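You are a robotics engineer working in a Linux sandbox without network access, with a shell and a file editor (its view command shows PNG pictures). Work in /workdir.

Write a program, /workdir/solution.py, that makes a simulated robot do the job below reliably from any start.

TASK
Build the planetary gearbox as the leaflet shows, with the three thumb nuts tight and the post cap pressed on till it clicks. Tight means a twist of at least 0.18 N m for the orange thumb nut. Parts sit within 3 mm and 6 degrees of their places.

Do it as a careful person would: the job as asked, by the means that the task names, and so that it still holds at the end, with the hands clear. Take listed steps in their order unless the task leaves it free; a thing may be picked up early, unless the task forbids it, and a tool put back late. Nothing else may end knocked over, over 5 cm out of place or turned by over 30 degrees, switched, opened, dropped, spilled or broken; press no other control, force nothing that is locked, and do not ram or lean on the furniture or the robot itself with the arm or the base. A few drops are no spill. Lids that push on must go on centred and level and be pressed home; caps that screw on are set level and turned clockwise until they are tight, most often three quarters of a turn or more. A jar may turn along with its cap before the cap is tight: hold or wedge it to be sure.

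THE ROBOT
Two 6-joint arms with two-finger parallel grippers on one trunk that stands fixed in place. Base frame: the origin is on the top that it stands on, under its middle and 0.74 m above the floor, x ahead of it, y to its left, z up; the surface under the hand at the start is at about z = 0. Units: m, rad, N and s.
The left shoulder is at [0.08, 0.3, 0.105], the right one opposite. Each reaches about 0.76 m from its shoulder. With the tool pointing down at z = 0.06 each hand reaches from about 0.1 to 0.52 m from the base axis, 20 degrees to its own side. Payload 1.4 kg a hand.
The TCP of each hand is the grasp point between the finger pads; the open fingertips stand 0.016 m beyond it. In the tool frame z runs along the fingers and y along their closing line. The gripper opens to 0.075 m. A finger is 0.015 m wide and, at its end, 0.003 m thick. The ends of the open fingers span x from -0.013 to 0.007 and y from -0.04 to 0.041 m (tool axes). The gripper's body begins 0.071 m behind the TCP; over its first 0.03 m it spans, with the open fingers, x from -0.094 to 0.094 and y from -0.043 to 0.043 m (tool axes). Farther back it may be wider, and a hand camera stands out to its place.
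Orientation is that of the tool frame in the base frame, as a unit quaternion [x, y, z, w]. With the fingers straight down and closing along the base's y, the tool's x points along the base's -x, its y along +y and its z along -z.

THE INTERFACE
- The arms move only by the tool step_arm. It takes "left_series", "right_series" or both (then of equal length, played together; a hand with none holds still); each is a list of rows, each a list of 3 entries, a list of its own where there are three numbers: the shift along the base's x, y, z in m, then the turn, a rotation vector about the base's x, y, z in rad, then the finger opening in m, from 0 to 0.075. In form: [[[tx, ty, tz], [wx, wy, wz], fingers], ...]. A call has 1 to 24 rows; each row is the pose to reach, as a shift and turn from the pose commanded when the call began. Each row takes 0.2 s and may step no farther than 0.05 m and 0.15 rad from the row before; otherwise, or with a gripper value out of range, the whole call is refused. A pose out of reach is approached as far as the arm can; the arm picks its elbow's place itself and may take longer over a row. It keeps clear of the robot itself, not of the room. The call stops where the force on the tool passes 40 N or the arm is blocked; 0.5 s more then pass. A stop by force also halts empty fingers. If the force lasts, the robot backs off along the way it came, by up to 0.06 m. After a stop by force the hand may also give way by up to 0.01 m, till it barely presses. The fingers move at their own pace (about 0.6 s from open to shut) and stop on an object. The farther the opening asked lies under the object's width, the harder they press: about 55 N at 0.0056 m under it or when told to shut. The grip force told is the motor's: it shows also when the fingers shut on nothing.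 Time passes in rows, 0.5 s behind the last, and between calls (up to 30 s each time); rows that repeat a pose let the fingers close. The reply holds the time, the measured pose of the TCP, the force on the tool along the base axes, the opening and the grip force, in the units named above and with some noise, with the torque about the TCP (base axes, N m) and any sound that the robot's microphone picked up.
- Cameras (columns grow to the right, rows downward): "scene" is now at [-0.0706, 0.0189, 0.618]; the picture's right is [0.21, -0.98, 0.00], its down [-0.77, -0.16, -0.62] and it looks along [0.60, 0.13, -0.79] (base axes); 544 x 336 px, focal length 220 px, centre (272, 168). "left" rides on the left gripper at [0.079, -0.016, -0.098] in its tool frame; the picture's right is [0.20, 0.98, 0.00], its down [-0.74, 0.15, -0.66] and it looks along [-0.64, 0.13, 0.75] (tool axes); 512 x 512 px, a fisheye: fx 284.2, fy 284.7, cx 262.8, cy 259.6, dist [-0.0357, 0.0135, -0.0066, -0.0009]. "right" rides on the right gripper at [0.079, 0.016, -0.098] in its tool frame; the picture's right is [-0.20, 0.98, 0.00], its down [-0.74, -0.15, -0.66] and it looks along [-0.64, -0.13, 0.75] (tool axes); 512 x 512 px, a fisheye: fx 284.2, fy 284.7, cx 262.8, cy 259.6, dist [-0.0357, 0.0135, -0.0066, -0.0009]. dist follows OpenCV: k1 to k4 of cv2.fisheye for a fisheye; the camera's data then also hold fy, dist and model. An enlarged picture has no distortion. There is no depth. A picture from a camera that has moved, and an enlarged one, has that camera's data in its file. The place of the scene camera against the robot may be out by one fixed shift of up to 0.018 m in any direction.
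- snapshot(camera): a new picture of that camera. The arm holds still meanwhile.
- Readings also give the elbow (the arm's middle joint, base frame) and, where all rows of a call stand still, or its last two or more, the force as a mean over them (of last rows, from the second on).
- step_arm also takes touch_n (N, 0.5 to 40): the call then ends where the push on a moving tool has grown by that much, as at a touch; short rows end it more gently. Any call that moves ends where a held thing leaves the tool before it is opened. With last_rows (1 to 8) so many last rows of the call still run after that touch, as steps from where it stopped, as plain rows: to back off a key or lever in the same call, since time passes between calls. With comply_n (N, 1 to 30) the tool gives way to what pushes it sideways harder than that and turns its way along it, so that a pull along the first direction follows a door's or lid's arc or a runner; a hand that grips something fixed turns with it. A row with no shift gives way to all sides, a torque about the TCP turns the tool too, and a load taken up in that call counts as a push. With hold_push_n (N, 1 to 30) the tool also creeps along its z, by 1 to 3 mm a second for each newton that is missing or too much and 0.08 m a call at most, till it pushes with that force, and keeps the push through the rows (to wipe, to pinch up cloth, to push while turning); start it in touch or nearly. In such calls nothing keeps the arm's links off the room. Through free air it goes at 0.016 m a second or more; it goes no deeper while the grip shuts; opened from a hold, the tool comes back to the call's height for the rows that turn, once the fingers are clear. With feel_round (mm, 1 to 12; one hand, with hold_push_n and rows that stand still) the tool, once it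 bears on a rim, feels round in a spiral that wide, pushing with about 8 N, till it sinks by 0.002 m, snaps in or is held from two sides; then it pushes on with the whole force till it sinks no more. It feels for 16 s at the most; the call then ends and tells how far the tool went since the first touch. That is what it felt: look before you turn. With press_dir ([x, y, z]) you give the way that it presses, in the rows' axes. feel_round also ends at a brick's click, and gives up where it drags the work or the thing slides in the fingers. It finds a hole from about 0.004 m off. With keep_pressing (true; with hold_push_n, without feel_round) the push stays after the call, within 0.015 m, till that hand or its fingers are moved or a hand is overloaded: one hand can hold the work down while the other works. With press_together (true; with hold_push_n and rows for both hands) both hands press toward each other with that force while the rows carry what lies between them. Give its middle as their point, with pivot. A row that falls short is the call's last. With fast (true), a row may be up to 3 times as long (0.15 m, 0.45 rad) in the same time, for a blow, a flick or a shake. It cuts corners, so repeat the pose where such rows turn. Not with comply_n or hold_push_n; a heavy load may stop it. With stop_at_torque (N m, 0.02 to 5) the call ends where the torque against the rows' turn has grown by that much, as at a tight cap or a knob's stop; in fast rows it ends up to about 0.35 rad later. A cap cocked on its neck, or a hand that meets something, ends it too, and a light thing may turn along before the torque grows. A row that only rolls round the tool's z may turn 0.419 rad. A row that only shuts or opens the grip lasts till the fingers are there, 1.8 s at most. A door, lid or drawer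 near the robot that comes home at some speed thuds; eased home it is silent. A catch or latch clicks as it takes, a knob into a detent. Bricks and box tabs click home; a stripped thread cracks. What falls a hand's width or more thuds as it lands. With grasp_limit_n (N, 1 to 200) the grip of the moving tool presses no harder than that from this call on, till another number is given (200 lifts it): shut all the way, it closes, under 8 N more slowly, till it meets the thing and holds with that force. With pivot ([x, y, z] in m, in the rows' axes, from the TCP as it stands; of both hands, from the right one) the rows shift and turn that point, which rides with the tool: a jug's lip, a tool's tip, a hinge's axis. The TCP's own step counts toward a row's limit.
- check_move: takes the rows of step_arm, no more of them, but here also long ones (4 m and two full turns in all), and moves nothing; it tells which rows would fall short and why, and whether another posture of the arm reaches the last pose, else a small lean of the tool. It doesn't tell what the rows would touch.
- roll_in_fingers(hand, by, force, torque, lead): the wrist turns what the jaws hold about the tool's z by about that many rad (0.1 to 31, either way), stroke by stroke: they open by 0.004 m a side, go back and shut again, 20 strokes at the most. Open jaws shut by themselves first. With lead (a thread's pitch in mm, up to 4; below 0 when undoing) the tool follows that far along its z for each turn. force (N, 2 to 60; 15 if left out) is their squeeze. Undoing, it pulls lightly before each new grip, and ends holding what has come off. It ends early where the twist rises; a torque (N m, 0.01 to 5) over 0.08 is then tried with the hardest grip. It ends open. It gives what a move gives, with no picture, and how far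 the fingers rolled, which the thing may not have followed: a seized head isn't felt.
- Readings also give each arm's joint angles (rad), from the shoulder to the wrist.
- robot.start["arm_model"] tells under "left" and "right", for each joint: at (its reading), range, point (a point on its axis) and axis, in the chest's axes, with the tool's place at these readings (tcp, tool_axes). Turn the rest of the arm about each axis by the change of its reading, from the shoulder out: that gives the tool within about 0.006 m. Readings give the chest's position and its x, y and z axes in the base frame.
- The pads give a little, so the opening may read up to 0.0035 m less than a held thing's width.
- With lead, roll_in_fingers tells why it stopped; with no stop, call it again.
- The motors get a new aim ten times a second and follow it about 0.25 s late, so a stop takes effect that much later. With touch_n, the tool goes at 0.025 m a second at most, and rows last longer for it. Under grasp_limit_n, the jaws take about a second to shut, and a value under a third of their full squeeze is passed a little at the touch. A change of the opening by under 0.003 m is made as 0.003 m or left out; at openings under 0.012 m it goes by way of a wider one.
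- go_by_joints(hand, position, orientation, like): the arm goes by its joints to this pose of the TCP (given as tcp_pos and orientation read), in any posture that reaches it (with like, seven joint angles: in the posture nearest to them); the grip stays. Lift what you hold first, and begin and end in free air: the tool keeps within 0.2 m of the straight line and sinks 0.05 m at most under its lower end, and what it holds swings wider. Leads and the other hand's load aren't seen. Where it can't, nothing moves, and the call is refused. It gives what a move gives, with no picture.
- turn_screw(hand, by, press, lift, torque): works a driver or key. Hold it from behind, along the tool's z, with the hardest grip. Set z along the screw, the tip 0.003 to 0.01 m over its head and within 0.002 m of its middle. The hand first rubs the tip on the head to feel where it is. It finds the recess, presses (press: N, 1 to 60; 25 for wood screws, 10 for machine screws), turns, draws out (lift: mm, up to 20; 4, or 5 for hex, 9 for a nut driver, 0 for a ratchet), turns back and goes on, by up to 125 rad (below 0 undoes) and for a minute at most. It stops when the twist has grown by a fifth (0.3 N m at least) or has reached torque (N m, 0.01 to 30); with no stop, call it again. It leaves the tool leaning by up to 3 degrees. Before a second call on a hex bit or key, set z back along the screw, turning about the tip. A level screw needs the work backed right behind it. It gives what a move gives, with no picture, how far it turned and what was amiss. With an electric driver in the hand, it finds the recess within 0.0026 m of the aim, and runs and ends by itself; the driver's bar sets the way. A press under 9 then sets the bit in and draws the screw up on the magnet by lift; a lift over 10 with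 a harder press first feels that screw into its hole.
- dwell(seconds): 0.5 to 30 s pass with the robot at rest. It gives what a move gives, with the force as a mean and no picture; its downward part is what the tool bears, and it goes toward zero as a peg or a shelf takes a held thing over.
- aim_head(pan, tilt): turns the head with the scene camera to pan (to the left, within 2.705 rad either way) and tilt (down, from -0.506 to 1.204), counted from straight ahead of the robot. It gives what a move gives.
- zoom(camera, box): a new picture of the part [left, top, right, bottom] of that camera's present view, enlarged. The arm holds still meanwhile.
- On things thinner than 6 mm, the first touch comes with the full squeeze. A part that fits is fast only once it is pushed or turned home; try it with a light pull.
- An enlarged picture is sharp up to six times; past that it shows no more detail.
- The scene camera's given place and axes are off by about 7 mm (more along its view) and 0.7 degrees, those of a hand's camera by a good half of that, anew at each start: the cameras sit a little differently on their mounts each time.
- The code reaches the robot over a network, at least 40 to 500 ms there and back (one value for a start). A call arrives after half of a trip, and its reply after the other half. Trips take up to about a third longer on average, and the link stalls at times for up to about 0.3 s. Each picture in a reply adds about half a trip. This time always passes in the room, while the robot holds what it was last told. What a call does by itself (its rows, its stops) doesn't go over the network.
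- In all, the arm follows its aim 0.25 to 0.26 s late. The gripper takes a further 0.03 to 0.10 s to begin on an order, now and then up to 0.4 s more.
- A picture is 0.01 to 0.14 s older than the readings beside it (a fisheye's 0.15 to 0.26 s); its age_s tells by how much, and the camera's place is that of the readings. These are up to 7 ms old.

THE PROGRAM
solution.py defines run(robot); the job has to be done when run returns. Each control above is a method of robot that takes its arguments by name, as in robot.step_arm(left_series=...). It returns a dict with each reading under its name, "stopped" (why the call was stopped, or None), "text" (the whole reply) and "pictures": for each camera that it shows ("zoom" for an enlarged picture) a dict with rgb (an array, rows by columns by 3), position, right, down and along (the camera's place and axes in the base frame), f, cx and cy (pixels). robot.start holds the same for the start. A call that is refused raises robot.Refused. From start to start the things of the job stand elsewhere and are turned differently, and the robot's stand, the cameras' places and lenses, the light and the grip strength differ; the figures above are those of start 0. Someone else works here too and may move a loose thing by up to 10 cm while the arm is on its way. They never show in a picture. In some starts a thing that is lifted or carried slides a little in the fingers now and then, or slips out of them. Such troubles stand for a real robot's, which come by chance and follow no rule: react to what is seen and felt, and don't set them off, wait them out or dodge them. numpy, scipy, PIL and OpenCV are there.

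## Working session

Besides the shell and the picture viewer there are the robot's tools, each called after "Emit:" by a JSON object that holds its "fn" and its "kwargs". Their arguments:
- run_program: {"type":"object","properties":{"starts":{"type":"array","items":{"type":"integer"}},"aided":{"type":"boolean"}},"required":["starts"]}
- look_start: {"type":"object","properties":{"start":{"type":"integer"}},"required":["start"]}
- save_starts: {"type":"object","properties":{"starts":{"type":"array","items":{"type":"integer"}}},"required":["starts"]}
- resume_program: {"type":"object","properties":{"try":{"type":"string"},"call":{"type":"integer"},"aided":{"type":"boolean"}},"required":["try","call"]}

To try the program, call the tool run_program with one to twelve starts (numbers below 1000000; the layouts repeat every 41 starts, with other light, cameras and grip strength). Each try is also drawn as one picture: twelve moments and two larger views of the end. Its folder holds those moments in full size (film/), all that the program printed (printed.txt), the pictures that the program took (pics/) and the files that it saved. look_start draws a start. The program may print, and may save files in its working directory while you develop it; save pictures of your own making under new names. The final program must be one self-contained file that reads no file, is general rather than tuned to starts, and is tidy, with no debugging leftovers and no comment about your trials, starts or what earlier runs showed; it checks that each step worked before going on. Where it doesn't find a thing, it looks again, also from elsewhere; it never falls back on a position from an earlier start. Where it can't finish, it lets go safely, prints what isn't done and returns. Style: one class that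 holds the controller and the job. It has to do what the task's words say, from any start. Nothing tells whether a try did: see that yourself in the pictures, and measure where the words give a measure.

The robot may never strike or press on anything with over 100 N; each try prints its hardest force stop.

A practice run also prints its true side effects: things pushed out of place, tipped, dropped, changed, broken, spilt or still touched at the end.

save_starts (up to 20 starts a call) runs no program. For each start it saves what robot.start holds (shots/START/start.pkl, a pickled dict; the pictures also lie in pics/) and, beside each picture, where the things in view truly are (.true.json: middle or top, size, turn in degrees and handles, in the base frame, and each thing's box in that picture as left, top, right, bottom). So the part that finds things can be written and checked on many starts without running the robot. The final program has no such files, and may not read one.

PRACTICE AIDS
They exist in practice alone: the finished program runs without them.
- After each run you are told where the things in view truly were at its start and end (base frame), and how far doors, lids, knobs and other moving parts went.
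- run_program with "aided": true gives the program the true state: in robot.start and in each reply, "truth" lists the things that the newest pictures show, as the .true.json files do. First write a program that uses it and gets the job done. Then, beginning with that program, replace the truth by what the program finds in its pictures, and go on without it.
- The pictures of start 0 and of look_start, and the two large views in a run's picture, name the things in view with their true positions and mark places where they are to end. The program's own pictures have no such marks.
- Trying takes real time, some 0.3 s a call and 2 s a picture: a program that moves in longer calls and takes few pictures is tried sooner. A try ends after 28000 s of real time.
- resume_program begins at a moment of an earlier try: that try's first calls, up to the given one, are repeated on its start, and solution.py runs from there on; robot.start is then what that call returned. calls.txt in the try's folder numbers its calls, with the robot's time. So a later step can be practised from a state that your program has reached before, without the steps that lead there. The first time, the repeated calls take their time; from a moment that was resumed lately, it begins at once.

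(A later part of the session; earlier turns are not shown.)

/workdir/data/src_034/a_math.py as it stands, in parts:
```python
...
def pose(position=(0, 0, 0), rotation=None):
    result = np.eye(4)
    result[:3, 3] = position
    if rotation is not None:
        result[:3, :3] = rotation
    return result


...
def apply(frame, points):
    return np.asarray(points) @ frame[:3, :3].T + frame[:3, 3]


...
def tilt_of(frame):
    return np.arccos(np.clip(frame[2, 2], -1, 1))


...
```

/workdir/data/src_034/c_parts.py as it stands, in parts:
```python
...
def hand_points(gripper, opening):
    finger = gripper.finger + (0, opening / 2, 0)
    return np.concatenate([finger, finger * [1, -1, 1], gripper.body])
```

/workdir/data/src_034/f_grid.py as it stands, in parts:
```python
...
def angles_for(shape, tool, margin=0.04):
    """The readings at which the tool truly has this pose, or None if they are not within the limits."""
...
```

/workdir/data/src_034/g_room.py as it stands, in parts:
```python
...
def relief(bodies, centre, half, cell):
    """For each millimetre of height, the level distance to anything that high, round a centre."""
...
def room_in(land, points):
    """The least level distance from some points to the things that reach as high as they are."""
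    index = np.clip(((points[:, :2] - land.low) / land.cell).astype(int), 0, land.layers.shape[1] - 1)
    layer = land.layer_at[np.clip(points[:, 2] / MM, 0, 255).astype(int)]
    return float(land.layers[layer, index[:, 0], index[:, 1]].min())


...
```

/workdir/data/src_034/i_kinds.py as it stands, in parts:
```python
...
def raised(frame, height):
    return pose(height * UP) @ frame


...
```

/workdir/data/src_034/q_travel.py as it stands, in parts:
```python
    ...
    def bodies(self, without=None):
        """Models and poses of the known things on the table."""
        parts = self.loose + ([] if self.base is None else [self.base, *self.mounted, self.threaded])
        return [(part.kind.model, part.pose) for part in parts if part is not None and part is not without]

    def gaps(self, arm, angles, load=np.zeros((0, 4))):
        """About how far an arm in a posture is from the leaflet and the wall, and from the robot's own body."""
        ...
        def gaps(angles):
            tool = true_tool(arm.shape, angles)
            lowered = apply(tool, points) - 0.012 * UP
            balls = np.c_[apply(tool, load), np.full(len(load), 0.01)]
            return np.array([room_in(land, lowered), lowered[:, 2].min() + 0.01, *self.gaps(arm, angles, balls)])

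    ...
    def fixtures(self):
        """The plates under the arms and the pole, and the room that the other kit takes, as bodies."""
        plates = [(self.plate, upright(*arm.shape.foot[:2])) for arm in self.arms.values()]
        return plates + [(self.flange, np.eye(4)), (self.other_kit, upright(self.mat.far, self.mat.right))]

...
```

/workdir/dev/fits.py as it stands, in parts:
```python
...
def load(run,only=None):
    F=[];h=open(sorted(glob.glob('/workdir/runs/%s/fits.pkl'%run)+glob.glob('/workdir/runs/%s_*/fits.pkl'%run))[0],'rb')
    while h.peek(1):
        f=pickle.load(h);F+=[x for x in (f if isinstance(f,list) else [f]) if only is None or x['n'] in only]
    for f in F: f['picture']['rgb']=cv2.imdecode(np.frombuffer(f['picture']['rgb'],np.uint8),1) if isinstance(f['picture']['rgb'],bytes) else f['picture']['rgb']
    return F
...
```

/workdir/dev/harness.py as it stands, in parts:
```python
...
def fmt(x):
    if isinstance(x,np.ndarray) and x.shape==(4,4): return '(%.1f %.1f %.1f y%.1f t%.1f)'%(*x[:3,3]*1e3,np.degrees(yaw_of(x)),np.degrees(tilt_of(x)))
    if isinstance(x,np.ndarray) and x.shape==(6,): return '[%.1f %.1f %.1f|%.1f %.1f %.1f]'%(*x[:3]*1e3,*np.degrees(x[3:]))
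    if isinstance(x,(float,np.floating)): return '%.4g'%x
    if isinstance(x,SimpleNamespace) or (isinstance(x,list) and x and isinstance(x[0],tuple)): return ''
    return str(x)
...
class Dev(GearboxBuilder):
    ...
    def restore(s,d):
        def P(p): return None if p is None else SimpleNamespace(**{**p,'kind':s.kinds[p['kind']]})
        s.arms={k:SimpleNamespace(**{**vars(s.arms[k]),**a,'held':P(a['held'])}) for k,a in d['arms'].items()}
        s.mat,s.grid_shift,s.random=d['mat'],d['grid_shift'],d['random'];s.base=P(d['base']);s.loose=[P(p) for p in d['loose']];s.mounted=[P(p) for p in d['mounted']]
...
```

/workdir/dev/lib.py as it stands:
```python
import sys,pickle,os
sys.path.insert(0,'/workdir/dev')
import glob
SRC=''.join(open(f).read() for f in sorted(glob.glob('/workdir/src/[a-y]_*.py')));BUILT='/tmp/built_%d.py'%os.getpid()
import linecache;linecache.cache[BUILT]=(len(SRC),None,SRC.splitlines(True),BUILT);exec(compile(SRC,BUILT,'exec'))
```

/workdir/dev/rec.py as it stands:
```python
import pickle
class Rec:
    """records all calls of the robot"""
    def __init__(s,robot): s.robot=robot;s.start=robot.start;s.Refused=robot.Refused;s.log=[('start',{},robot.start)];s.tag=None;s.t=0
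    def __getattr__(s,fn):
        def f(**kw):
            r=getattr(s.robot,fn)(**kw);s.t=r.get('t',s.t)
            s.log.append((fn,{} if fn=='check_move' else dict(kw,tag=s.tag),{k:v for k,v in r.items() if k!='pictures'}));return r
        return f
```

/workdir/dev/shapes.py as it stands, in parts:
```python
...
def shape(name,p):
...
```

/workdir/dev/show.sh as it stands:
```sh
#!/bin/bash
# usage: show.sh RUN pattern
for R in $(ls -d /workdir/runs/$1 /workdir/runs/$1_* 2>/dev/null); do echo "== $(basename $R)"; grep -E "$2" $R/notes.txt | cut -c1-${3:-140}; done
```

```bash
cd /workdir; python - <<'E'
import pickle
for run,ns in (('034_start82',(1574,1744,1799)),('034_start46',(770,1418)),('034_start89',(1562,))):
    L=pickle.load(open('runs/%s/log.pkl'%run,'rb'))
    for n in ns:
        for i in range(n-2,n+1):
            fn,kw,r=L[i];side='left' if 'left_series' in kw else 'right'
            nut=[t for t in r.get('truth') or [] if 'nut' in t['name'] and t['centre'][2]>0.06]
            print(run,i,fn,len(kw.get(side+'_series',[])),'w',r.get(side+'_width'),'ff',r.get(side+'_finger_force'),'F',r.get(side+'_wrist_force'),'M',r.get(side+'_moment'),'z',r[side+'_tcp_pos'][2],[(t['yaw'],t['foot_top_z'][0]) for t in nut],str(r['stopped'])[:60])
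        print()
E
```

```text
034_start82 1572 step_arm 2 w 0.04 ff 0.1 F [2.4, -0.6, 0.2] M [0.0, 0.01, -0.01] z 0.085 [(-159.0, 0.066), (89.0, 0.066)] None
034_start82 1573 step_arm 1 w 0.0243 ff 13.0 F [0.2, 2.0, 0.0] M [-0.01, 0.0, -0.02] z 0.0851 [(-159.0, 0.066), (89.0, 0.066)] None
034_start82 1574 step_arm 22 w 0.0 ff 27.7 F [0.0, -0.6, -0.7] M [-0.05, -0.01, -0.01] z 0.087 [(-159.0, 0.066), (90.0, 0.066)] stopped in row 15 (left hand): the held thing left the tool;

034_start82 1742 step_arm 2 w 0.0397 ff 0.1 F [-2.6, 3.0, -0.5] M [-0.04, 0.01, -0.02] z 0.086 [(-159.0, 0.066), (88.0, 0.066)] None
034_start82 1743 step_arm 1 w 0.0243 ff 12.9 F [-0.8, 1.0, 0.5] M [0.02, 0.01, -0.01] z 0.0862 [(-159.0, 0.066), (88.0, 0.066)] None
034_start82 1744 step_arm 22 w 0.0 ff 42.5 F [1.8, -1.9, 3.6] M [0.0, 0.0, 0.03] z 0.0909 [(-159.0, 0.066), (88.0, 0.066)] stopped in row 20 (left hand): the held thing left the tool;

034_start82 1797 step_arm 2 w 0.0397 ff 0.0 F [-2.5, 1.5, -1.4] M [0.03, -0.02, 0.02] z 0.0876 [(-159.0, 0.066), (88.0, 0.066)] None
034_start82 1798 step_arm 1 w 0.0243 ff 12.6 F [2.0, -3.5, 0.3] M [0.04, 0.04, 0.01] z 0.0858 [(-158.0, 0.066), (88.0, 0.066)] None
034_start82 1799 step_arm 22 w 0.0 ff 16.5 F [1.2, -0.8, 0.0] M [-0.01, 0.02, -0.03] z 0.0889 [(-158.0, 0.066), (88.0, 0.066)] stopped in row 15 (left hand): the held thing left the tool;

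034_start46 768 step_arm 24 w 0.0235 ff 14.4 F [-0.2, -1.1, -0.6] M [0.12, -0.06, 0.08] z 0.089 [(-117.0, 0.066)] None
034_start46 769 step_arm 16 w 0.0136 ff 9.4 F [-3.1, -5.7, 2.6] M [0.01, -0.07, 0.11] z 0.0867 [(-142.0, 0.066)] None
034_start46 770 step_arm 1 w 0.0 ff 18.3 F [0.6, -1.2, 0.5] M [0.04, -0.01, 0.01] z 0.0861 [(-141.0, 0.066)] stopped in row 1 (left hand): the held thing left the tool; 

034_start46 1416 step_arm 1 w 0.0244 ff 14.5 F [-0.8, 1.3, -0.1] M [-0.1, -0.08, -0.03] z 0.088 [(65.0, 0.066), (-76.0, 0.066), (-152.0, 0.066)] None
034_start46 1417 step_arm 24 w 0.0244 ff 15.1 F [0.8, -0.9, 0.3] M [0.12, -0.1, 0.06] z 0.0889 [(-75.0, 0.066), (-76.0, 0.066), (-152.0, 0.066)] None
034_start46 1418 step_arm 16 w 0.0 ff 45.7 F [0.0, -0.1, -0.3] M [-0.01, 0.02, -0.03] z 0.0873 [(-105.0, 0.066), (-75.0, 0.066), (-152.0, 0.066)] stopped in row 16 (left hand): the held thing left the tool;

034_start89 1560 step_arm 2 w 0.04 ff 0.1 F [1.4, 1.7, -0.9] M [0.01, 0.01, 0.03] z 0.0932 [(143.0, 0.066), (-115.0, 0.066)] None
034_start89 1561 step_arm 1 w 0.024 ff 12.8 F [1.2, 2.6, 1.3] M [0.0, 0.03, 0.02] z 0.0939 [(143.0, 0.066), (-115.0, 0.066)] None
034_start89 1562 step_arm 24 w 0.0 ff 32.2 F [-0.9, 0.6, 0.3] M [0.04, -0.01, 0.01] z 0.0938 [(143.0, 0.066), (-115.0, 0.066)] stopped in row 16 (right hand): the held thing left the tool
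```

```bash
cd /workdir; python - <<'E'
import pickle,numpy as np
# the light strokes of one nut: true yaw and height per call
L=pickle.load(open('runs/034_start87/log.pkl','rb'))
t0=None
for i in range(631,760):
    fn,kw,r=L[i]
    nut=[t for t in r.get('truth') or [] if 'nut' in t['name'] and t['centre'][2]>0.06]
    if i<660 or i>715: print(i,fn,len(kw.get('left_series',[])),'t',r.get('t'),'w',r.get('left_width'),'ff',r.get('left_finger_force'),'F',r.get('left_wrist_force'),'Mz',(r.get('left_moment') or [0]*3)[2],[(t['yaw'],t['foot_top_z'][0]) for t in nut])
E
```

```text
631 zoom 0 t None w None ff None F None Mz 0 [(113.0, 0.072)]
632 step_arm 23 t 856.3 w 0.075 ff 0.0 F [0.5, -0.2, 0.0] Mz -0.06 [(113.0, 0.072)]
633 step_arm 1 t 857.8 w 0.0399 ff 0.0 F [-0.5, 0.1, -0.3] Mz -0.03 [(113.0, 0.072)]
634 step_arm 6 t 860.0 w 0.0399 ff 0.2 F [0.5, -0.1, 1.1] Mz -0.02 [(113.0, 0.072)]
635 dwell 0 t 861.5 w 0.0399 ff 0.0 F [-1.1, 0.0, 1.1] Mz -0.02 [(113.0, 0.072)]
636 zoom 0 t None w None ff None F None Mz 0 [(113.0, 0.072)]
637 step_arm 2 t 863.5 w 0.0399 ff 0.1 F [1.8, -0.9, 0.9] Mz -0.01 [(113.0, 0.072)]
638 step_arm 2 t 864.9 w 0.0399 ff 0.1 F [1.8, 0.0, -0.4] Mz 0.0 [(113.0, 0.072)]
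639 step_arm 1 t 867.0 w 0.0245 ff 16.3 F [0.9, 0.7, 1.0] Mz 0.0 [(113.0, 0.072)]
640 step_arm 24 t 872.8 w 0.0245 ff 16.3 F [1.2, -2.1, 1.1] Mz 0.04 [(-28.0, 0.072)]
641 step_arm 16 t 877.0 w 0.0245 ff 15.9 F [1.1, 0.7, -0.1] Mz 0.04 [(-126.0, 0.071)]
642 step_arm 1 t 878.2 w 0.0245 ff 16.6 F [1.0, -1.0, 3.7] Mz 0.03 [(-127.0, 0.071)]
643 step_arm 1 t 880.4 w 0.0394 ff 0.1 F [-0.4, -1.3, -0.6] Mz 0.0 [(-127.0, 0.071)]
644 step_arm 24 t 886.1 w 0.0394 ff 0.2 F [2.2, -1.1, -0.1] Mz -0.02 [(-127.0, 0.071)]
645 step_arm 16 t 890.3 w 0.0394 ff 0.0 F [2.6, -0.1, -0.1] Mz -0.01 [(-127.0, 0.071)]
646 dwell 0 t 891.8 w 0.0394 ff 0.1 F [1.9, 0.0, 0.9] Mz -0.03 [(-127.0, 0.071)]
647 zoom 0 t None w None ff None F None Mz 0 [(-127.0, 0.071)]
648 step_arm 2 t 893.8 w 0.0394 ff 0.0 F [1.0, 0.9, -0.9] Mz -0.06 [(-127.0, 0.071)]
649 step_arm 2 t 895.1 w 0.0394 ff 0.0 F [2.4, -0.7, 1.2] Mz -0.01 [(-127.0, 0.071)]
650 step_arm 1 t 897.2 w 0.0245 ff 14.8 F [3.3, -1.0, -0.4] Mz -0.07 [(-127.0, 0.071)]
651 step_arm 24 t 903.1 w 0.0243 ff 15.2 F [0.5, -1.5, 3.3] Mz 0.07 [(94.0, 0.071)]
652 step_arm 16 t 907.2 w 0.0241 ff 14.4 F [0.6, -0.2, 1.9] Mz 0.04 [(-2.0, 0.071)]
653 step_arm 1 t 908.4 w 0.0241 ff 14.2 F [-1.0, -1.8, 4.3] Mz -0.05 [(-3.0, 0.071)]
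654 step_arm 1 t 910.6 w 0.0393 ff 0.1 F [-0.2, -0.5, -0.1] Mz 0.02 [(-3.0, 0.071)]
655 step_arm 24 t 916.5 w 0.0393 ff 0.0 F [1.9, -0.6, 1.3] Mz -0.01 [(-3.0, 0.071)]
656 step_arm 16 t 920.6 w 0.0393 ff 0.0 F [2.7, -0.3, 1.1] Mz -0.02 [(-3.0, 0.071)]
657 dwell 0 t 922.0 w 0.0393 ff 0.0 F [-0.3, 1.4, -0.9] Mz -0.04 [(-3.0, 0.071)]
658 zoom 0 t None w None ff None F None Mz 0 [(-3.0, 0.071)]
659 step_arm 2 t 924.1 w 0.0393 ff 0.1 F [-0.2, 0.0, -0.3] Mz 0.02 [(-3.0, 0.071)]
716 step_arm 1 t 1078.4 w 0.0238 ff 15.9 F [0.8, 0.4, 0.4] Mz -0.05 [(-122.0, 0.067)]
717 step_arm 24 t 1084.2 w 0.0236 ff 14.5 F [2.0, -1.1, 4.1] Mz 0.05 [(100.0, 0.067)]
718 step_arm 16 t 1088.4 w 0.0236 ff 14.1 F [1.7, -1.0, 4.9] Mz 0.07 [(3.0, 0.067)]
719 step_arm 1 t 1089.6 w 0.0236 ff 14.9 F [0.8, -1.9, 6.9] Mz -0.01 [(2.0, 0.067)]
720 step_arm 1 t 1091.8 w 0.0396 ff 0.1 F [0.1, 0.2, 0.4] Mz 0.0 [(2.0, 0.067)]
721 step_arm 24 t 1097.5 w 0.0396 ff 0.0 F [2.5, 0.4, 0.0] Mz -0.01 [(2.0, 0.067)]
722 step_arm 16 t 1101.7 w 0.0396 ff 0.1 F [-0.2, 0.1, -0.7] Mz -0.01 [(2.0, 0.067)]
723 dwell 0 t 1103.1 w 0.0396 ff 0.1 F [0.3, 1.1, -1.5] Mz -0.04 [(2.0, 0.067)]
724 zoom 0 t None w None ff None F None Mz 0 [(2.0, 0.067)]
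725 step_arm 2 t 1105.2 w 0.0396 ff 0.1 F [-1.1, 0.8, -0.4] Mz -0.01 [(2.0, 0.067)]
726 step_arm 2 t 1106.5 w 0.0396 ff 0.2 F [2.5, 0.0, 0.0] Mz 0.01 [(2.0, 0.067)]
727 step_arm 1 t 1108.8 w 0.0241 ff 14.6 F [-1.7, -0.5, -1.2] Mz 0.01 [(2.0, 0.067)]
728 step_arm 24 t 1114.5 w 0.0241 ff 14.0 F [2.2, -1.4, 4.7] Mz 0.04 [(-139.0, 0.066)]
729 step_arm 16 t 1118.7 w 0.0241 ff 14.1 F [0.9, 0.7, 2.4] Mz 0.12 [(123.0, 0.066)]
730 step_arm 1 t 1119.8 w 0.0241 ff 13.6 F [1.7, -3.1, 5.1] Mz -0.04 [(123.0, 0.066)]
731 step_arm 1 t 1122.0 w 0.0391 ff 0.0 F [0.3, 0.7, -0.2] Mz -0.01 [(123.0, 0.066)]
732 step_arm 24 t 1127.7 w 0.0391 ff 0.1 F [2.0, -0.4, -0.1] Mz -0.03 [(123.0, 0.066)]
733 step_arm 16 t 1131.9 w 0.0391 ff 0.1 F [2.2, 0.0, -0.3] Mz -0.03 [(123.0, 0.066)]
734 dwell 0 t 1133.3 w 0.0391 ff 0.1 F [0.7, 1.0, -0.9] Mz -0.03 [(123.0, 0.066)]
735 zoom 0 t None w None ff None F None Mz 0 [(123.0, 0.066)]
736 step_arm 2 t 1135.4 w 0.0391 ff 0.1 F [3.2, -0.5, 1.3] Mz -0.04 [(123.0, 0.066)]
737 step_arm 2 t 1136.8 w 0.0391 ff 0.0 F [2.2, 0.0, 0.2] Mz 0.02 [(123.0, 0.066)]
738 step_arm 1 t 1139.0 w 0.0243 ff 14.4 F [4.0, 0.1, -0.9] Mz -0.04 [(123.0, 0.066)]
739 step_arm 24 t 1144.7 w 0.024 ff 12.1 F [2.6, -0.6, 3.7] Mz 0.22 [(108.0, 0.066)]
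740 step_arm 16 t 1149.0 w 0.0241 ff 13.4 F [1.5, -0.3, 1.8] Mz 0.13 [(107.0, 0.066)]
741 step_arm 1 t 1150.1 w 0.024 ff 12.6 F [0.4, -2.9, 3.9] Mz -0.03 [(107.0, 0.066)]
742 step_arm 1 t 1152.3 w 0.0399 ff 0.0 F [0.3, -0.7, 0.8] Mz -0.03 [(107.0, 0.066)]
743 step_arm 24 t 1158.1 w 0.0399 ff 0.1 F [2.7, -1.3, 0.1] Mz -0.02 [(107.0, 0.066)]
744 step_arm 16 t 1162.2 w 0.0399 ff 0.0 F [1.9, 0.1, 1.4] Mz -0.04 [(107.0, 0.066)]
745 dwell 0 t 1163.7 w 0.0399 ff 0.1 F [2.0, -0.9, 0.5] Mz -0.03 [(107.0, 0.066)]
746 zoom 0 t None w None ff None F None Mz 0 [(107.0, 0.066)]
747 step_arm 2 t 1165.9 w 0.0399 ff 0.1 F [1.7, 0.0, -0.3] Mz -0.01 [(107.0, 0.066)]
748 step_arm 2 t 1167.2 w 0.0399 ff 0.0 F [0.8, 0.3, -0.1] Mz 0.0 [(107.0, 0.066)]
749 step_arm 1 t 1168.6 w 0.0235 ff 59.8 F [1.0, 0.6, 0.5] Mz -0.06 [(107.0, 0.066)]
750 step_arm 6 t 1170.8 w 0.0235 ff 59.8 F [-2.3, -0.2, -0.3] Mz 0.32 [(104.0, 0.066)]
751 step_arm 6 t 1173.0 w 0.0235 ff 60.0 F [-3.1, -0.9, 0.9] Mz 0.4 [(100.0, 0.066)]
752 step_arm 6 t 1175.2 w 0.0235 ff 60.4 F [-0.9, -0.4, 0.6] Mz 0.4 [(97.0, 0.066)]
753 step_arm 1 t 1176.4 w 0.0235 ff 60.3 F [-4.5, 2.1, 1.8] Mz 0.12 [(97.0, 0.066)]
754 step_arm 1 t 1178.5 w 0.0394 ff 0.0 F [0.3, -0.4, -0.2] Mz 0.03 [(97.0, 0.066)]
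755 step_arm 5 t 1180.5 w 0.0394 ff 0.0 F [2.8, 0.9, 0.1] Mz 0.0 [(97.0, 0.066)]
756 step_arm 8 t 1183.1 w 0.0394 ff 0.1 F [1.0, 0.7, -1.4] Mz 0.02 [(97.0, 0.066)]
757 step_arm 1 t 1184.4 w 0.075 ff 0.0 F [0.5, -0.6, 0.1] Mz -0.01 [(97.0, 0.066)]
758 dwell 0 t 1185.9 w 0.075 ff 0.0 F [0.0, 0.0, 0.0] Mz -0.02 [(97.0, 0.066)]
759 zoom 0 t None w None ff None F None Mz 0 [(97.0, 0.066)]
```

```bash
cd /workdir; cat > dev/drops.py <<'E'
import pickle,sys,glob,re,numpy as np
for d in sorted(sum([glob.glob('/workdir/runs/%s_*'%r) for r in sys.argv[1:]],[])):
    try: L=pickle.load(open(d+'/log.pkl','rb'))
    except Exception: continue
    for l in open(d+'/notes.txt'):
        m=re.match(r'(\d+) SETBACK the (\w+) (slipped|is not in the fingers)',l)
        if not m: continue
        n,name=int(m[1]),m[2];print(d[14:],l.strip()[:70]);key={'planet':'planet gear','carrier':'carrier'}.get(name,name)
        for i in range(n-3,min(n+4,len(L))):
            fn,kw,r=L[i];side='left' if 'left_series' in kw else 'right' if 'right_series' in kw else None
            if not side: continue
            p=np.array(r[side+'_tcp_pos']);T=[t for t in r.get('truth') or [] if key in t['name']]
            t=min(T,key=lambda t:np.linalg.norm(t['centre'][:2]-p[:2])) if T else None
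            print('   ',i,len(kw[side+'_series']),'t',r['t'],'tcp',p,'w',r[side+'_width'],t and (t['centre'],t['tilt'],t['foot_top_z']),str(r['stopped'])[:20],re.findall('heard:[^\n]*',r['text']))
E
python dev/drops.py 034 031
```

```text
031_start85 150 SETBACK the carrier slipped out of the fingers
    147 2 t 196.0 tcp [0.2629 0.4864 0.0157] w 0.0637 ([0.277, 0.483, 0.016], 0, [0.0, 0.031]) None []
    148 1 t 197.4 tcp [0.2634 0.4859 0.0155] w 0.0506 ([0.278, 0.485, 0.016], 0, [0.0, 0.031]) None []
    149 9 t 199.8 tcp [0.2639 0.4863 0.0764] w 0.0506 ([0.279, 0.486, 0.076], 1, [0.06, 0.092]) None []
    150 16 t 202.2 tcp [0.2868 0.4214 0.1269] w 0.0 ([0.301, 0.45, 0.016], 0, [0.0, 0.031]) stopped in row 9 (le ['heard: thud']
    151 1 t 202.9 tcp [0.2865 0.4217 0.1265] w 0.0059 ([0.301, 0.45, 0.016], 0, [0.0, 0.031]) None []
    152 5 t 204.5 tcp [0.2879 0.4217 0.1347] w 0.0059 ([0.301, 0.45, 0.016], 0, [0.0, 0.031]) None []
    153 1 t 205.6 tcp [0.2874 0.4217 0.1349] w 0.0751 ([0.301, 0.45, 0.016], 0, [0.0, 0.031]) None []
034_start46 571 SETBACK the cover slipped out of the fingers
    568 2 t 529.9 tcp [ 0.3734 -0.0261  0.0243] w 0.0278 ([0.388, -0.064, 0.004], 0, [0.0, 0.008]) None []
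    569 2 t 530.9 tcp [ 0.3714 -0.0241  0.0195] w 0.0278 ([0.388, -0.064, 0.004], 0, [0.0, 0.008]) None []
    570 1 t 532.3 tcp [ 0.3711 -0.0246  0.0197] w 0.0148 ([0.388, -0.065, 0.004], 0, [0.0, 0.008]) None []
    571 10 t 534.0 tcp [ 0.3746 -0.0246  0.0457] w 0.0 ([0.389, -0.067, 0.004], 0, [0.0, 0.008]) stopped in row 6 (le []
    572 1 t 535.0 tcp [ 0.3747 -0.025   0.0461] w 0.0061 ([0.389, -0.067, 0.004], 0, [0.0, 0.008]) None []
    573 6 t 536.8 tcp [ 0.3759 -0.0248  0.0751] w 0.0061 ([0.389, -0.067, 0.004], 0, [0.0, 0.008]) None []
    574 1 t 538.5 tcp [ 0.3752 -0.0242  0.0757] w 0.0745 ([0.389, -0.067, 0.004], 0, [0.0, 0.008]) None []
034_start85 844 SETBACK the nut slipped out of the fingers
    841 2 t 887.0 tcp [0.2169 0.1103 0.0226] w 0.038 ([0.214, 0.101, 0.008], 0, [0.0, 0.016]) None []
    842 1 t 887.9 tcp [0.2172 0.1105 0.0226] w 0.0236 ([0.215, 0.101, 0.008], 0, [0.0, 0.016]) None []
    843 9 t 890.3 tcp [0.218  0.1113 0.0806] w 0.0236 ([0.215, 0.101, 0.065], 0, [0.057, 0.074]) None []
    844 22 t 893.6 tcp [0.2854 0.2608 0.1298] w 0.0 ([0.357, 0.328, 0.074], 0, [0.066, 0.082]) stopped in row 14 (l ['heard: thud']
    845 1 t 894.5 tcp [0.2854 0.2607 0.1298] w 0.0059 ([0.357, 0.328, 0.074], 0, [0.066, 0.082]) None []
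    846 5 t 896.1 tcp [0.2851 0.2604 0.1383] w 0.0059 ([0.357, 0.328, 0.074], 0, [0.066, 0.082]) None []
    847 1 t 897.2 tcp [0.2849 0.2608 0.1388] w 0.0751 ([0.357, 0.328, 0.074], 0, [0.066, 0.082]) None []
034_start88 172 SETBACK the bearing slipped out of the fingers
    169 2 t 147.2 tcp [0.1552 0.211  0.0181] w 0.0419 ([0.155, 0.215, 0.005], 0, [0.0, 0.009]) None []
    170 2 t 148.2 tcp [0.1544 0.2122 0.0163] w 0.0419 ([0.155, 0.215, 0.005], 0, [0.0, 0.009]) None []
    171 1 t 149.8 tcp [0.1543 0.212  0.0163] w 0.0286 ([0.155, 0.215, 0.005], 0, [0.0, 0.009]) None []
    172 10 t 152.4 tcp [0.1556 0.2122 0.0774] w 0.0 ([0.157, 0.214, 0.006], 0, [0.001, 0.011]) stopped in row 10 (l []
    173 1 t 153.8 tcp [0.1553 0.2121 0.0774] w 0.0061 ([0.157, 0.215, 0.005], 0, [0.0, 0.009]) None []
    174 5 t 155.5 tcp [0.1554 0.2127 0.0873] w 0.0061 ([0.157, 0.215, 0.005], 0, [0.0, 0.009]) None []
    175 1 t 156.7 tcp [0.1557 0.2121 0.0886] w 0.075 ([0.157, 0.215, 0.005], 0, [0.0, 0.009]) None []
034_start97 211 SETBACK the bearing slipped out of the fingers
    208 1 t 168.3 tcp [0.1435 0.1803 0.0203] w 0.0285 ([0.145, 0.185, 0.005], 0, [0.0, 0.009]) None []
    209 10 t 171.2 tcp [0.1466 0.1814 0.0784] w 0.0285 ([0.147, 0.186, 0.062], 1, [0.058, 0.067]) None []
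    211 8 t 173.9 tcp [0.3068 0.1793 0.1253] w 0.0 ([0.247, 0.166, 0.005], 0, [0.0, 0.009]) stopped in row 7 (le ['heard: thud']
    212 1 t 175.2 tcp [0.3068 0.1795 0.1255] w 0.0061 ([0.247, 0.166, 0.005], 0, [0.0, 0.009]) None []
    213 5 t 177.1 tcp [0.3062 0.1795 0.1349] w 0.0061 ([0.247, 0.166, 0.005], 0, [0.0, 0.009]) None []
    214 1 t 178.6 tcp [0.3059 0.1792 0.1351] w 0.0749 ([0.247, 0.166, 0.005], 0, [0.0, 0.009]) None []
034_start97 353 SETBACK the ring is not in the fingers as it was
    350 11 t 361.8 tcp [0.2945 0.2331 0.1552] w 0.0156 ([0.324, 0.184, 0.015], 0, [0.01, 0.019]) None []
    354 4 t 367.7 tcp [0.295  0.2329 0.1642] w 0.0156 ([0.324, 0.184, 0.015], 0, [0.01, 0.019]) None []
    356 13 t 372.6 tcp [0.4529 0.4074 0.1104] w 0.0156 ([0.429, 0.351, 0.065], 9, [0.027, 0.103]) None []
```

```bash
cd /workdir; python - <<'E'
import pickle,numpy as np
L=pickle.load(open('runs/034_start85/log.pkl','rb'))
for i in list(range(843,852))+[1104,1300,1312,1313,1314,1719]:
    fn,kw,r=L[i];print(i,fn,[(t['centre'],t['tilt'],t['yaw'],t['size'],t['foot_top_z']) for t in r.get('truth') or [] if 'nut' in t['name'] and t['centre'][2]<0.06])
E
awk '$1>843 && $1<1730' runs/034_start85/notes.txt | grep -E 'examine|plan |SETB' | cut -c1-120; grep -E 'crank' runs/034_start46/notes.txt | tail -4 | cut -c1-140; dev/show.sh 034 'on pin crank' 140
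```

```text
843 step_arm [([0.194, 0.031, 0.008], 0, 143.0, [0.025, 0.024, 0.016], [0.0, 0.016])]
844 step_arm [([0.194, 0.031, 0.008], 0, 143.0, [0.025, 0.024, 0.016], [0.0, 0.016]), ([0.16, 0.075, 0.014], 74, 35.0, [0.025, 0.024, 0.016], [-0.003, 0.03])]
845 step_arm [([0.194, 0.031, 0.008], 0, 143.0, [0.025, 0.024, 0.016], [0.0, 0.016]), ([0.116, 0.034, 0.012], 90, 49.0, [0.025, 0.024, 0.016], [-0.004, 0.028])]
846 step_arm [([0.194, 0.031, 0.008], 0, 143.0, [0.025, 0.024, 0.016], [0.0, 0.016]), ([0.116, 0.034, 0.012], 90, 49.0, [0.025, 0.024, 0.016], [-0.004, 0.028])]
847 step_arm [([0.194, 0.031, 0.008], 0, 143.0, [0.025, 0.024, 0.016], [0.0, 0.016]), ([0.116, 0.034, 0.012], 90, 49.0, [0.025, 0.024, 0.016], [-0.004, 0.028])]
848 dwell [([0.194, 0.031, 0.008], 0, 143.0, [0.025, 0.024, 0.016], [0.0, 0.016]), ([0.116, 0.034, 0.012], 90, 49.0, [0.025, 0.024, 0.016], [-0.004, 0.028])]
849 snapshot [([0.194, 0.031, 0.008], 0, 143.0, [0.025, 0.024, 0.016], [0.0, 0.016]), ([0.116, 0.034, 0.012], 90, 49.0, [0.025, 0.024, 0.016], [-0.004, 0.028])]
850 check_move [([0.194, 0.031, 0.008], 0, 143.0, [0.025, 0.024, 0.016], [0.0, 0.016]), ([0.116, 0.034, 0.012], 90, 49.0, [0.025, 0.024, 0.016], [-0.004, 0.028])]
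851 check_move [([0.194, 0.031, 0.008], 0, 143.0, [0.025, 0.024, 0.016], [0.0, 0.016]), ([0.116, 0.034, 0.012], 90, 49.0, [0.025, 0.024, 0.016], [-0.004, 0.028])]
1104 zoom [([0.116, 0.034, 0.012], 90, 49.0, [0.025, 0.024, 0.016], [-0.004, 0.028])]
1300 check_move [([0.116, 0.034, 0.012], 90, 49.0, [0.025, 0.024, 0.016], [-0.004, 0.028])]
1312 zoom [([0.116, 0.034, 0.012], 90, 49.0, [0.025, 0.024, 0.016], [-0.004, 0.028])]
1313 snapshot [([0.116, 0.034, 0.012], 90, 49.0, [0.025, 0.024, 0.016], [-0.004, 0.028])]
1314 zoom [([0.116, 0.034, 0.012], 90, 49.0, [0.025, 0.024, 0.016], [-0.004, 0.028])]
1719 step_arm [([0.116, 0.034, 0.012], 90, 49.0, [0.025, 0.024, 0.016], [-0.004, 0.028])]
844 SETBACK the nut slipped out of the fingers
885 examine nut  (121.6 36.6 -0.0 y13.0 t0.0) 0.3729  0.2921 0.35
922 plan nut left 0.2605 (272.6 382.7 66.0 y90.5 t0.0)
925 examine nut  (203.0 32.6 -0.0 y13.8 t0.0) 0.8185  0.7973 0.35
1303 plan nut left 0.1428 (273.5 273.4 66.0 y90.8 t0.0)
1312 examine nut  (122.0 36.8 -0.0 y0.0 t0.0) 0.2105  0.2846 0.35
1312 examine nut  (122.0 36.9 -0.0 y24.2 t0.0) 0.2139  0.2558 0.42
1314 examine nut  (122.2 36.2 0.0 y0.4 t0.0) 0.2089  0.2828 0.35
1314 SETBACK the nut is not where it was
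1318 examine nut  (122.3 37.3 -0.0 y20.6 t0.0) 0.2236  0.2731 0.35
1323 examine nut  (120.5 36.9 0.0 y-2.4 t0.0) 0.2407  0.2115 0.35
1358 examine nut  (124.0 38.3 -0.0 y16.3 t0.0) 0.2191  0.2366 0.35
1373 examine cap  (-114.0 -115.5 -0.0 y0.1 t0.0) 0.1596  0.1548 0.35
1374 examine nut  (121.1 37.7 0.0 y3.0 t0.0) 0.2441  0.2118 0.35
1378 examine nut  (123.3 34.5 -0.0 y2.0 t0.0) 0.2105  0.2625 0.35
1390 examine nut  (123.0 37.9 -0.0 y20.8 t0.0) 0.2552  0.2884 0.35
1400 examine nut  (120.5 34.9 -0.0 y15.0 t0.0) 0.2273  0.2367 0.35
1404 examine nut  (126.2 30.5 -0.0 y11.0 t0.0) 0.2928  0.2467 0.35
1437 examine nut  (122.2 35.6 -0.0 y-0.0 t0.0) 0.2281  0.282 0.35
1450 examine nut  (122.8 37.6 -0.0 y13.1 t0.0) 0.2974  0.3028 0.35
1455 examine nut  (123.3 37.5 0.0 y5.3 t0.0) 0.2952  0.3529 0.35
1475 examine nut  (123.1 37.5 0.0 y13.4 t0.0) 0.318  0.3488 0.35
1479 examine nut  (122.2 36.4 0.0 y19.8 t0.0) 0.2479  0.3088 0.35
1496 examine nut  (123.3 37.2 -0.0 y20.6 t0.0) 0.2453  0.2727 0.35
1513 examine nut  (121.9 36.8 -0.0 y21.7 t0.0) 0.3038  0.3129 0.35
1533 examine nut  (121.2 36.1 -0.0 y22.3 t0.0) 0.2331  0.2961 0.35
1546 examine nut  (120.6 36.6 -0.0 y14.4 t0.0) 0.2809  0.2887 0.35
1562 examine nut  (122.9 37.6 0.0 y10.7 t0.0) 0.3181  0.3674 0.35
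1574 examine nut  (122.2 37.3 -0.0 y19.8 t0.0) 0.2998  0.2774 0.35
1592 examine nut  (121.0 36.8 0.0 y20.6 t0.0) 0.2457  0.2164 0.35
1606 examine nut  (120.2 36.1 -0.0 y8.2 t0.0) 0.2239  0.2368 0.35
1631 examine nut  (120.0 36.8 0.0 y10.8 t0.0) 0.2448  0.2349 0.35
1638 examine nut  (118.5 36.0 0.0 y7.0 t0.0) 0.2725  0.213 0.35
1647 examine nut  (120.2 36.5 -0.0 y11.3 t0.0) 0.2678  0.2305 0.35
1655 examine nut  (122.0 37.4 0.0 y13.9 t0.0) 0.3219  0.3329 0.35
1673 examine nut  (122.4 38.3 -0.0 y6.1 t0.0) 0.3495  0.3519 0.35
1684 examine nut  (119.9 35.8 0.0 y11.0 t0.0) 0.2446  0.2036 0.35
1695 examine nut  (121.5 37.0 -0.0 y22.4 t0.0) 0.2957  0.3065 0.35
1708 examine nut  (123.6 35.9 0.0 y16.8 t0.0) 0.3012  0.3312 0.35
1552 held crank  (304.5 196.7 79.5 y-92.2 t0.4) 0.6918  [-0.0 -0.1 0.0|-0.0 0.1 0.0]
1557 held crank  (301.9 196.6 79.9 y-95.7 t0.4) 0.7122  [-0.0 0.0 -0.0|0.0 -0.0 0.1]
1573 on pin crank  (302.7 196.8 72.4 y-97.8 t16.7) 0.453  [0.1 -0.2 4.8|16.6 -1.9 0.1]
1574 on pin crank  (302.8 196.8 72.5 y-97.9 t16.7) 0.5016  [0.1 -0.2 4.8|16.6 -2.0 0.0]
== 034_start46
1573 on pin crank  (302.7 196.8 72.4 y-97.8 t16.7) 0.453  [0.1 -0.2 4.8|16.6 -1.9 0.1]
1574 on pin crank  (302.8 196.8 72.5 y-97.9 t16.7) 0.5016  [0.1 -0.2 4.8|16.6 -2.0 0.0]
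== 034_start82
== 034_start83
1946 on pin crank  (261.5 34.1 72.0 y167.3 t17.0) 0.4202  [-0.6 -0.3 4.5|-3.2 -16.7 -1.6]
1947 on pin crank  (261.5 34.1 71.9 y167.3 t17.0) 0.4209  [-0.6 -0.3 4.4|-3.2 -16.7 -1.6]
1951 on pin crank  (262.5 34.3 71.1 y167.3 t11.4) 0.4935  [0.0 0.1 3.6|-1.8 -11.3 -1.6]
1952 on pin crank  (262.5 34.3 71.0 y167.3 t11.4) 0.4981  [0.0 0.1 3.6|-1.8 -11.2 -1.6]
1956 on pin crank  (261.7 33.3 71.4 y168.7 t11.3) 0.3681  [0.2 -0.6 3.8|-1.9 -11.2 -0.0]
1957 on pin crank  (261.7 33.4 71.5 y168.9 t11.3) 0.4005  [0.1 -0.6 3.8|-1.8 -11.1 0.2]
== 034_start85
== 034_start87
1354 on pin crank  (301.7 197.1 71.9 y-97.9 t11.3) 0.5172  [0.5 -0.2 4.2|11.2 -1.2 0.4]
== 034_start88
== 034_start89
== 034_start97
1396 on pin crank  (320.9 185.3 70.8 y-86.2 t10.4) 0.7959  [0.2 0.2 2.7|10.2 2.0 0.8]
```

```bash
cd /workdir
cat > dev/offline.py <<'E'
exec(open('/workdir/dev/harness.py').read())
import io
class Fake:
    Refused=RuntimeError
    def __init__(s,start): s.start=start;s.log=[0];s.offset=0;s.notes=io.StringIO();s.fits=io.BytesIO();s.t0=time.time();s.t=0
def offline(run,n):
    d=pickle.load(open('/workdir/runs/%s/states.pkl'%run,'rb'));g=Dev(Fake(d['start']));g.restore(d[n]);g.barred=lambda arm,postures,opening:np.zeros(len(postures),bool);return g
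E
cat > /tmp/t4.py <<'E'
exec(open('/workdir/dev/offline.py').read())
import collections
g=offline('034_start88',1407)
part=[p for p in g.loose if p.kind.name=='nut'][0];print(fmt(part.pose),g.mat,[(p.kind.name,fmt(p.pose)) for p in g.loose])
for side,arm in g.arms.items():
    print(side,arm.tint is not None,arm.shape.foot,arm.shape.errors[12:15]*1e3,arm.shape.low,arm.shape.high)
    land=relief(g.bodies(part)+g.fixtures()+[(part.kind.model,part.pose)],part.pose[:3,3],0.2,MM);c=collections.Counter()
    for grip in part.kind.grips:
        tool=part.pose@grip.tool
        ps=[angles_for(arm.shape,raised(tool,h),0.05) for h in (0,PICK_LIFT)]
        if ps[0] is None or ps[1] is None: c['reach']+=1;continue
        room=room_in(land,apply(tool,hand_points(g.gripper,grip.width+PICK_SLACK)))
        o=np.min([g.gaps(arm,a) for a in ps],0)
        print('  roll %.0f tilt %.0f room %.1f own %.0f'%(np.degrees(ps[0][5]),np.degrees(np.pi-tilt_of(tool)),room*1e3,o[1]*1e3),np.round(ps[0],2).tolist()) if room>0.0025 and o[1]>-0.025 else c.update(['room' if room<0.0025 else 'own'])
    print(c)
L=pickle.load(open('/workdir/runs/034_start88/log.pkl','rb'));c=collections.Counter()
for fn,kw,r in L[1407:1500]:
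    c[re.sub(r'[\d.]+','',r['text'])[:260]]+=1
for k,v in c.most_common(5): print(v,k)
E
python /tmp/t4.py
```

```text
(148.7 -326.6 0.0 y21.3 t0.0) namespace(near=np.float64(0.153), far=np.float64(0.486), left=np.float64(0.3290000000000006), right=np.float64(-0.29099999999999937)) [('cap', '(322.4 -89.1 -0.0 y-2.4 t0.0)'), ('crank', '(166.3 -198.0 -0.0 y158.1 t0.0)'), ('nut', '(148.7 -326.6 0.0 y21.3 t0.0)')]
left True [0.1 0.3 0.1] [0. 0. 0.] [-3.  -1.5 -0.2 -1.3 -1.5 -2.1] [2.6 2.1 2.8 1.8 1.5 2.1]
Counter({'reach': 168})
right False [ 0.1 -0.3  0.1] [0. 0. 0.] [-2.6 -1.5 -0.2 -1.3 -1.5 -2.1] [3.  2.1 2.8 1.8 1.5 2.1]
  roll -32 tilt 9 room 4.5 own -19 [-0.19, -0.7, 2.43, 1.28, -0.08, -0.55]
  roll -26 tilt 0 room 4.5 own -23 [-0.08, -0.52, 2.38, 1.28, 0.0, -0.45]
  roll -40 tilt 17 room 4.7 own -12 [-0.36, -0.88, 2.48, 1.31, -0.2, -0.7]
  roll -54 tilt 26 room 4.5 own -19 [-0.62, -1.0, 2.51, 1.37, -0.37, -0.94]
  roll -76 tilt 34 room 4.7 own -25 [-1.0, -1.01, 2.53, 1.49, -0.59, -1.33]
  roll -22 tilt 9 room 4.5 own -22 [-0.01, -0.33, 2.32, 1.29, 0.06, -0.38]
  roll -18 tilt 17 room 4.5 own -23 [0.04, -0.15, 2.25, 1.33, 0.1, -0.32]
  roll -45 tilt 9 room 4.5 own -10 [-0.15, -0.71, 2.44, 1.31, -0.11, -0.78]
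  roll -36 tilt 0 room 4.9 own -2 [-0.0, -0.55, 2.4, 1.29, 0.0, -0.64]
  roll -56 tilt 17 room 4.9 own -19 [-0.37, -0.84, 2.47, 1.35, -0.25, -0.98]
  roll -73 tilt 26 room 4.5 own -25 [-0.67, -0.89, 2.49, 1.42, -0.43, -1.28]
  roll -30 tilt 9 room 4.5 own -4 [0.1, -0.38, 2.35, 1.3, 0.08, -0.53]
  roll -25 tilt 17 room 4.9 own -8 [0.17, -0.2, 2.29, 1.32, 0.13, -0.44]
  roll -58 tilt 9 room 4.9 own -18 [-0.13, -0.72, 2.44, 1.35, -0.13, -1.01]
  roll -47 tilt 0 room 5.1 own -10 [0.07, -0.59, 2.41, 1.32, 0.0, -0.83]
  roll -72 tilt 17 room 5.1 own -24 [-0.38, -0.79, 2.45, 1.39, -0.29, -1.26]
  roll -39 tilt 9 room 4.5 own -1 [0.21, -0.43, 2.38, 1.31, 0.09, -0.68]
  roll -33 tilt 17 room 5.1 own 7 [0.31, -0.26, 2.33, 1.32, 0.17, -0.57]
  roll -72 tilt 9 room 4.5 own -23 [-0.11, -0.73, 2.44, 1.39, -0.14, -1.26]
  roll -59 tilt 0 room 4.5 own -18 [0.13, -0.64, 2.43, 1.35, 0.0, -1.03]
  roll -48 tilt 9 room 4.7 own -12 [0.31, -0.51, 2.41, 1.34, 0.11, -0.84]
  roll -40 tilt 17 room 4.5 own -4 [0.44, -0.34, 2.38, 1.33, 0.2, -0.7]
  roll -71 tilt 0 room 3.7 own -24 [0.18, -0.71, 2.45, 1.39, 0.0, -1.24]
  roll -58 tilt 9 room 3.5 own -21 [0.4, -0.6, 2.45, 1.37, 0.13, -1.01]
  roll -47 tilt 17 room 3.5 own -15 [0.57, -0.44, 2.44, 1.35, 0.22, -0.83]
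  roll 70 tilt 0 room 4.5 own -24 [-0.76, -0.7, 2.45, 1.39, 0.0, 1.22]
  roll 71 tilt 9 room 3.7 own -23 [-0.48, -0.73, 2.44, 1.39, 0.14, 1.24]
  roll 58 tilt 0 room 3.7 own -18 [-0.71, -0.64, 2.43, 1.35, 0.0, 1.01]
  roll 57 tilt 9 room 3.7 own -17 [-0.46, -0.72, 2.44, 1.34, 0.13, 1.0]
  roll 47 tilt 0 room 3.7 own -9 [-0.65, -0.59, 2.41, 1.32, 0.0, 0.81]
  roll 71 tilt 17 room 3.7 own -24 [-0.2, -0.8, 2.45, 1.39, 0.29, 1.25]
  roll 38 tilt 9 room 3.5 own -1 [-0.78, -0.43, 2.37, 1.31, -0.09, 0.67]
  roll 44 tilt 9 room 3.7 own -10 [-0.43, -0.71, 2.44, 1.31, 0.1, 0.77]
  roll 36 tilt 0 room 3.7 own 0 [-0.58, -0.55, 2.4, 1.29, 0.0, 0.62]
  roll 55 tilt 17 room 3.7 own -18 [-0.21, -0.84, 2.47, 1.35, 0.25, 0.97]
  roll 72 tilt 26 room 3.5 own -24 [0.08, -0.9, 2.49, 1.41, 0.43, 1.25]
  roll 30 tilt 9 room 3.7 own 10 [-0.68, -0.37, 2.34, 1.3, -0.07, 0.52]
  roll 31 tilt 9 room 3.7 own -1 [-0.39, -0.7, 2.43, 1.28, 0.08, 0.54]
  roll 25 tilt 0 room 3.9 own 8 [-0.5, -0.52, 2.38, 1.28, 0.0, 0.44]
  roll 39 tilt 17 room 3.9 own -11 [-0.23, -0.88, 2.48, 1.31, 0.19, 0.68]
  roll 53 tilt 26 room 3.7 own -19 [0.03, -1.01, 2.51, 1.37, 0.37, 0.92]
  roll 75 tilt 34 room 3.7 own -25 [0.41, -1.02, 2.53, 1.48, 0.58, 1.31]
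  roll 18 tilt 9 room 3.1 own -14 [-0.35, -0.7, 2.43, 1.26, 0.05, 0.32]
  roll 15 tilt 0 room 3.5 own -13 [-0.42, -0.5, 2.37, 1.26, 0.0, 0.26]
  roll 23 tilt 17 room 3.1 own -25 [-0.25, -0.91, 2.49, 1.29, 0.12, 0.41]
Counter({'reach': 70, 'own': 39, 'room': 14})
35 every row is in reach
12 right hand would fall short: row , , , , , , , , , , , ,  (row : the arm would meet the robot's body; short by  m and  rad; no clear posture reaches the last pose from here; it does with the tool turned by [, , ] rad about the base axes)
9 right hand would fall short: row , , , , , , , , , , , ,  (row : the arm would meet the robot's body; short by  m and  rad; no clear posture reaches the last pose from here)
9 right hand would fall short: row , , , , , , , , , , , ,  (row : the arm would meet the robot's body; short by  m and  rad; no clear posture reaches the last pose from here; it does with the tool turned by [, , -] rad about the base axes)
6 right hand would fall short: row , , , , , , , , , , , ,  (row : the arm would meet the robot's body; short by  m and  rad; no clear posture reaches the last pose from here; it does with the tool turned by [-, , -] rad about the base axes)
```

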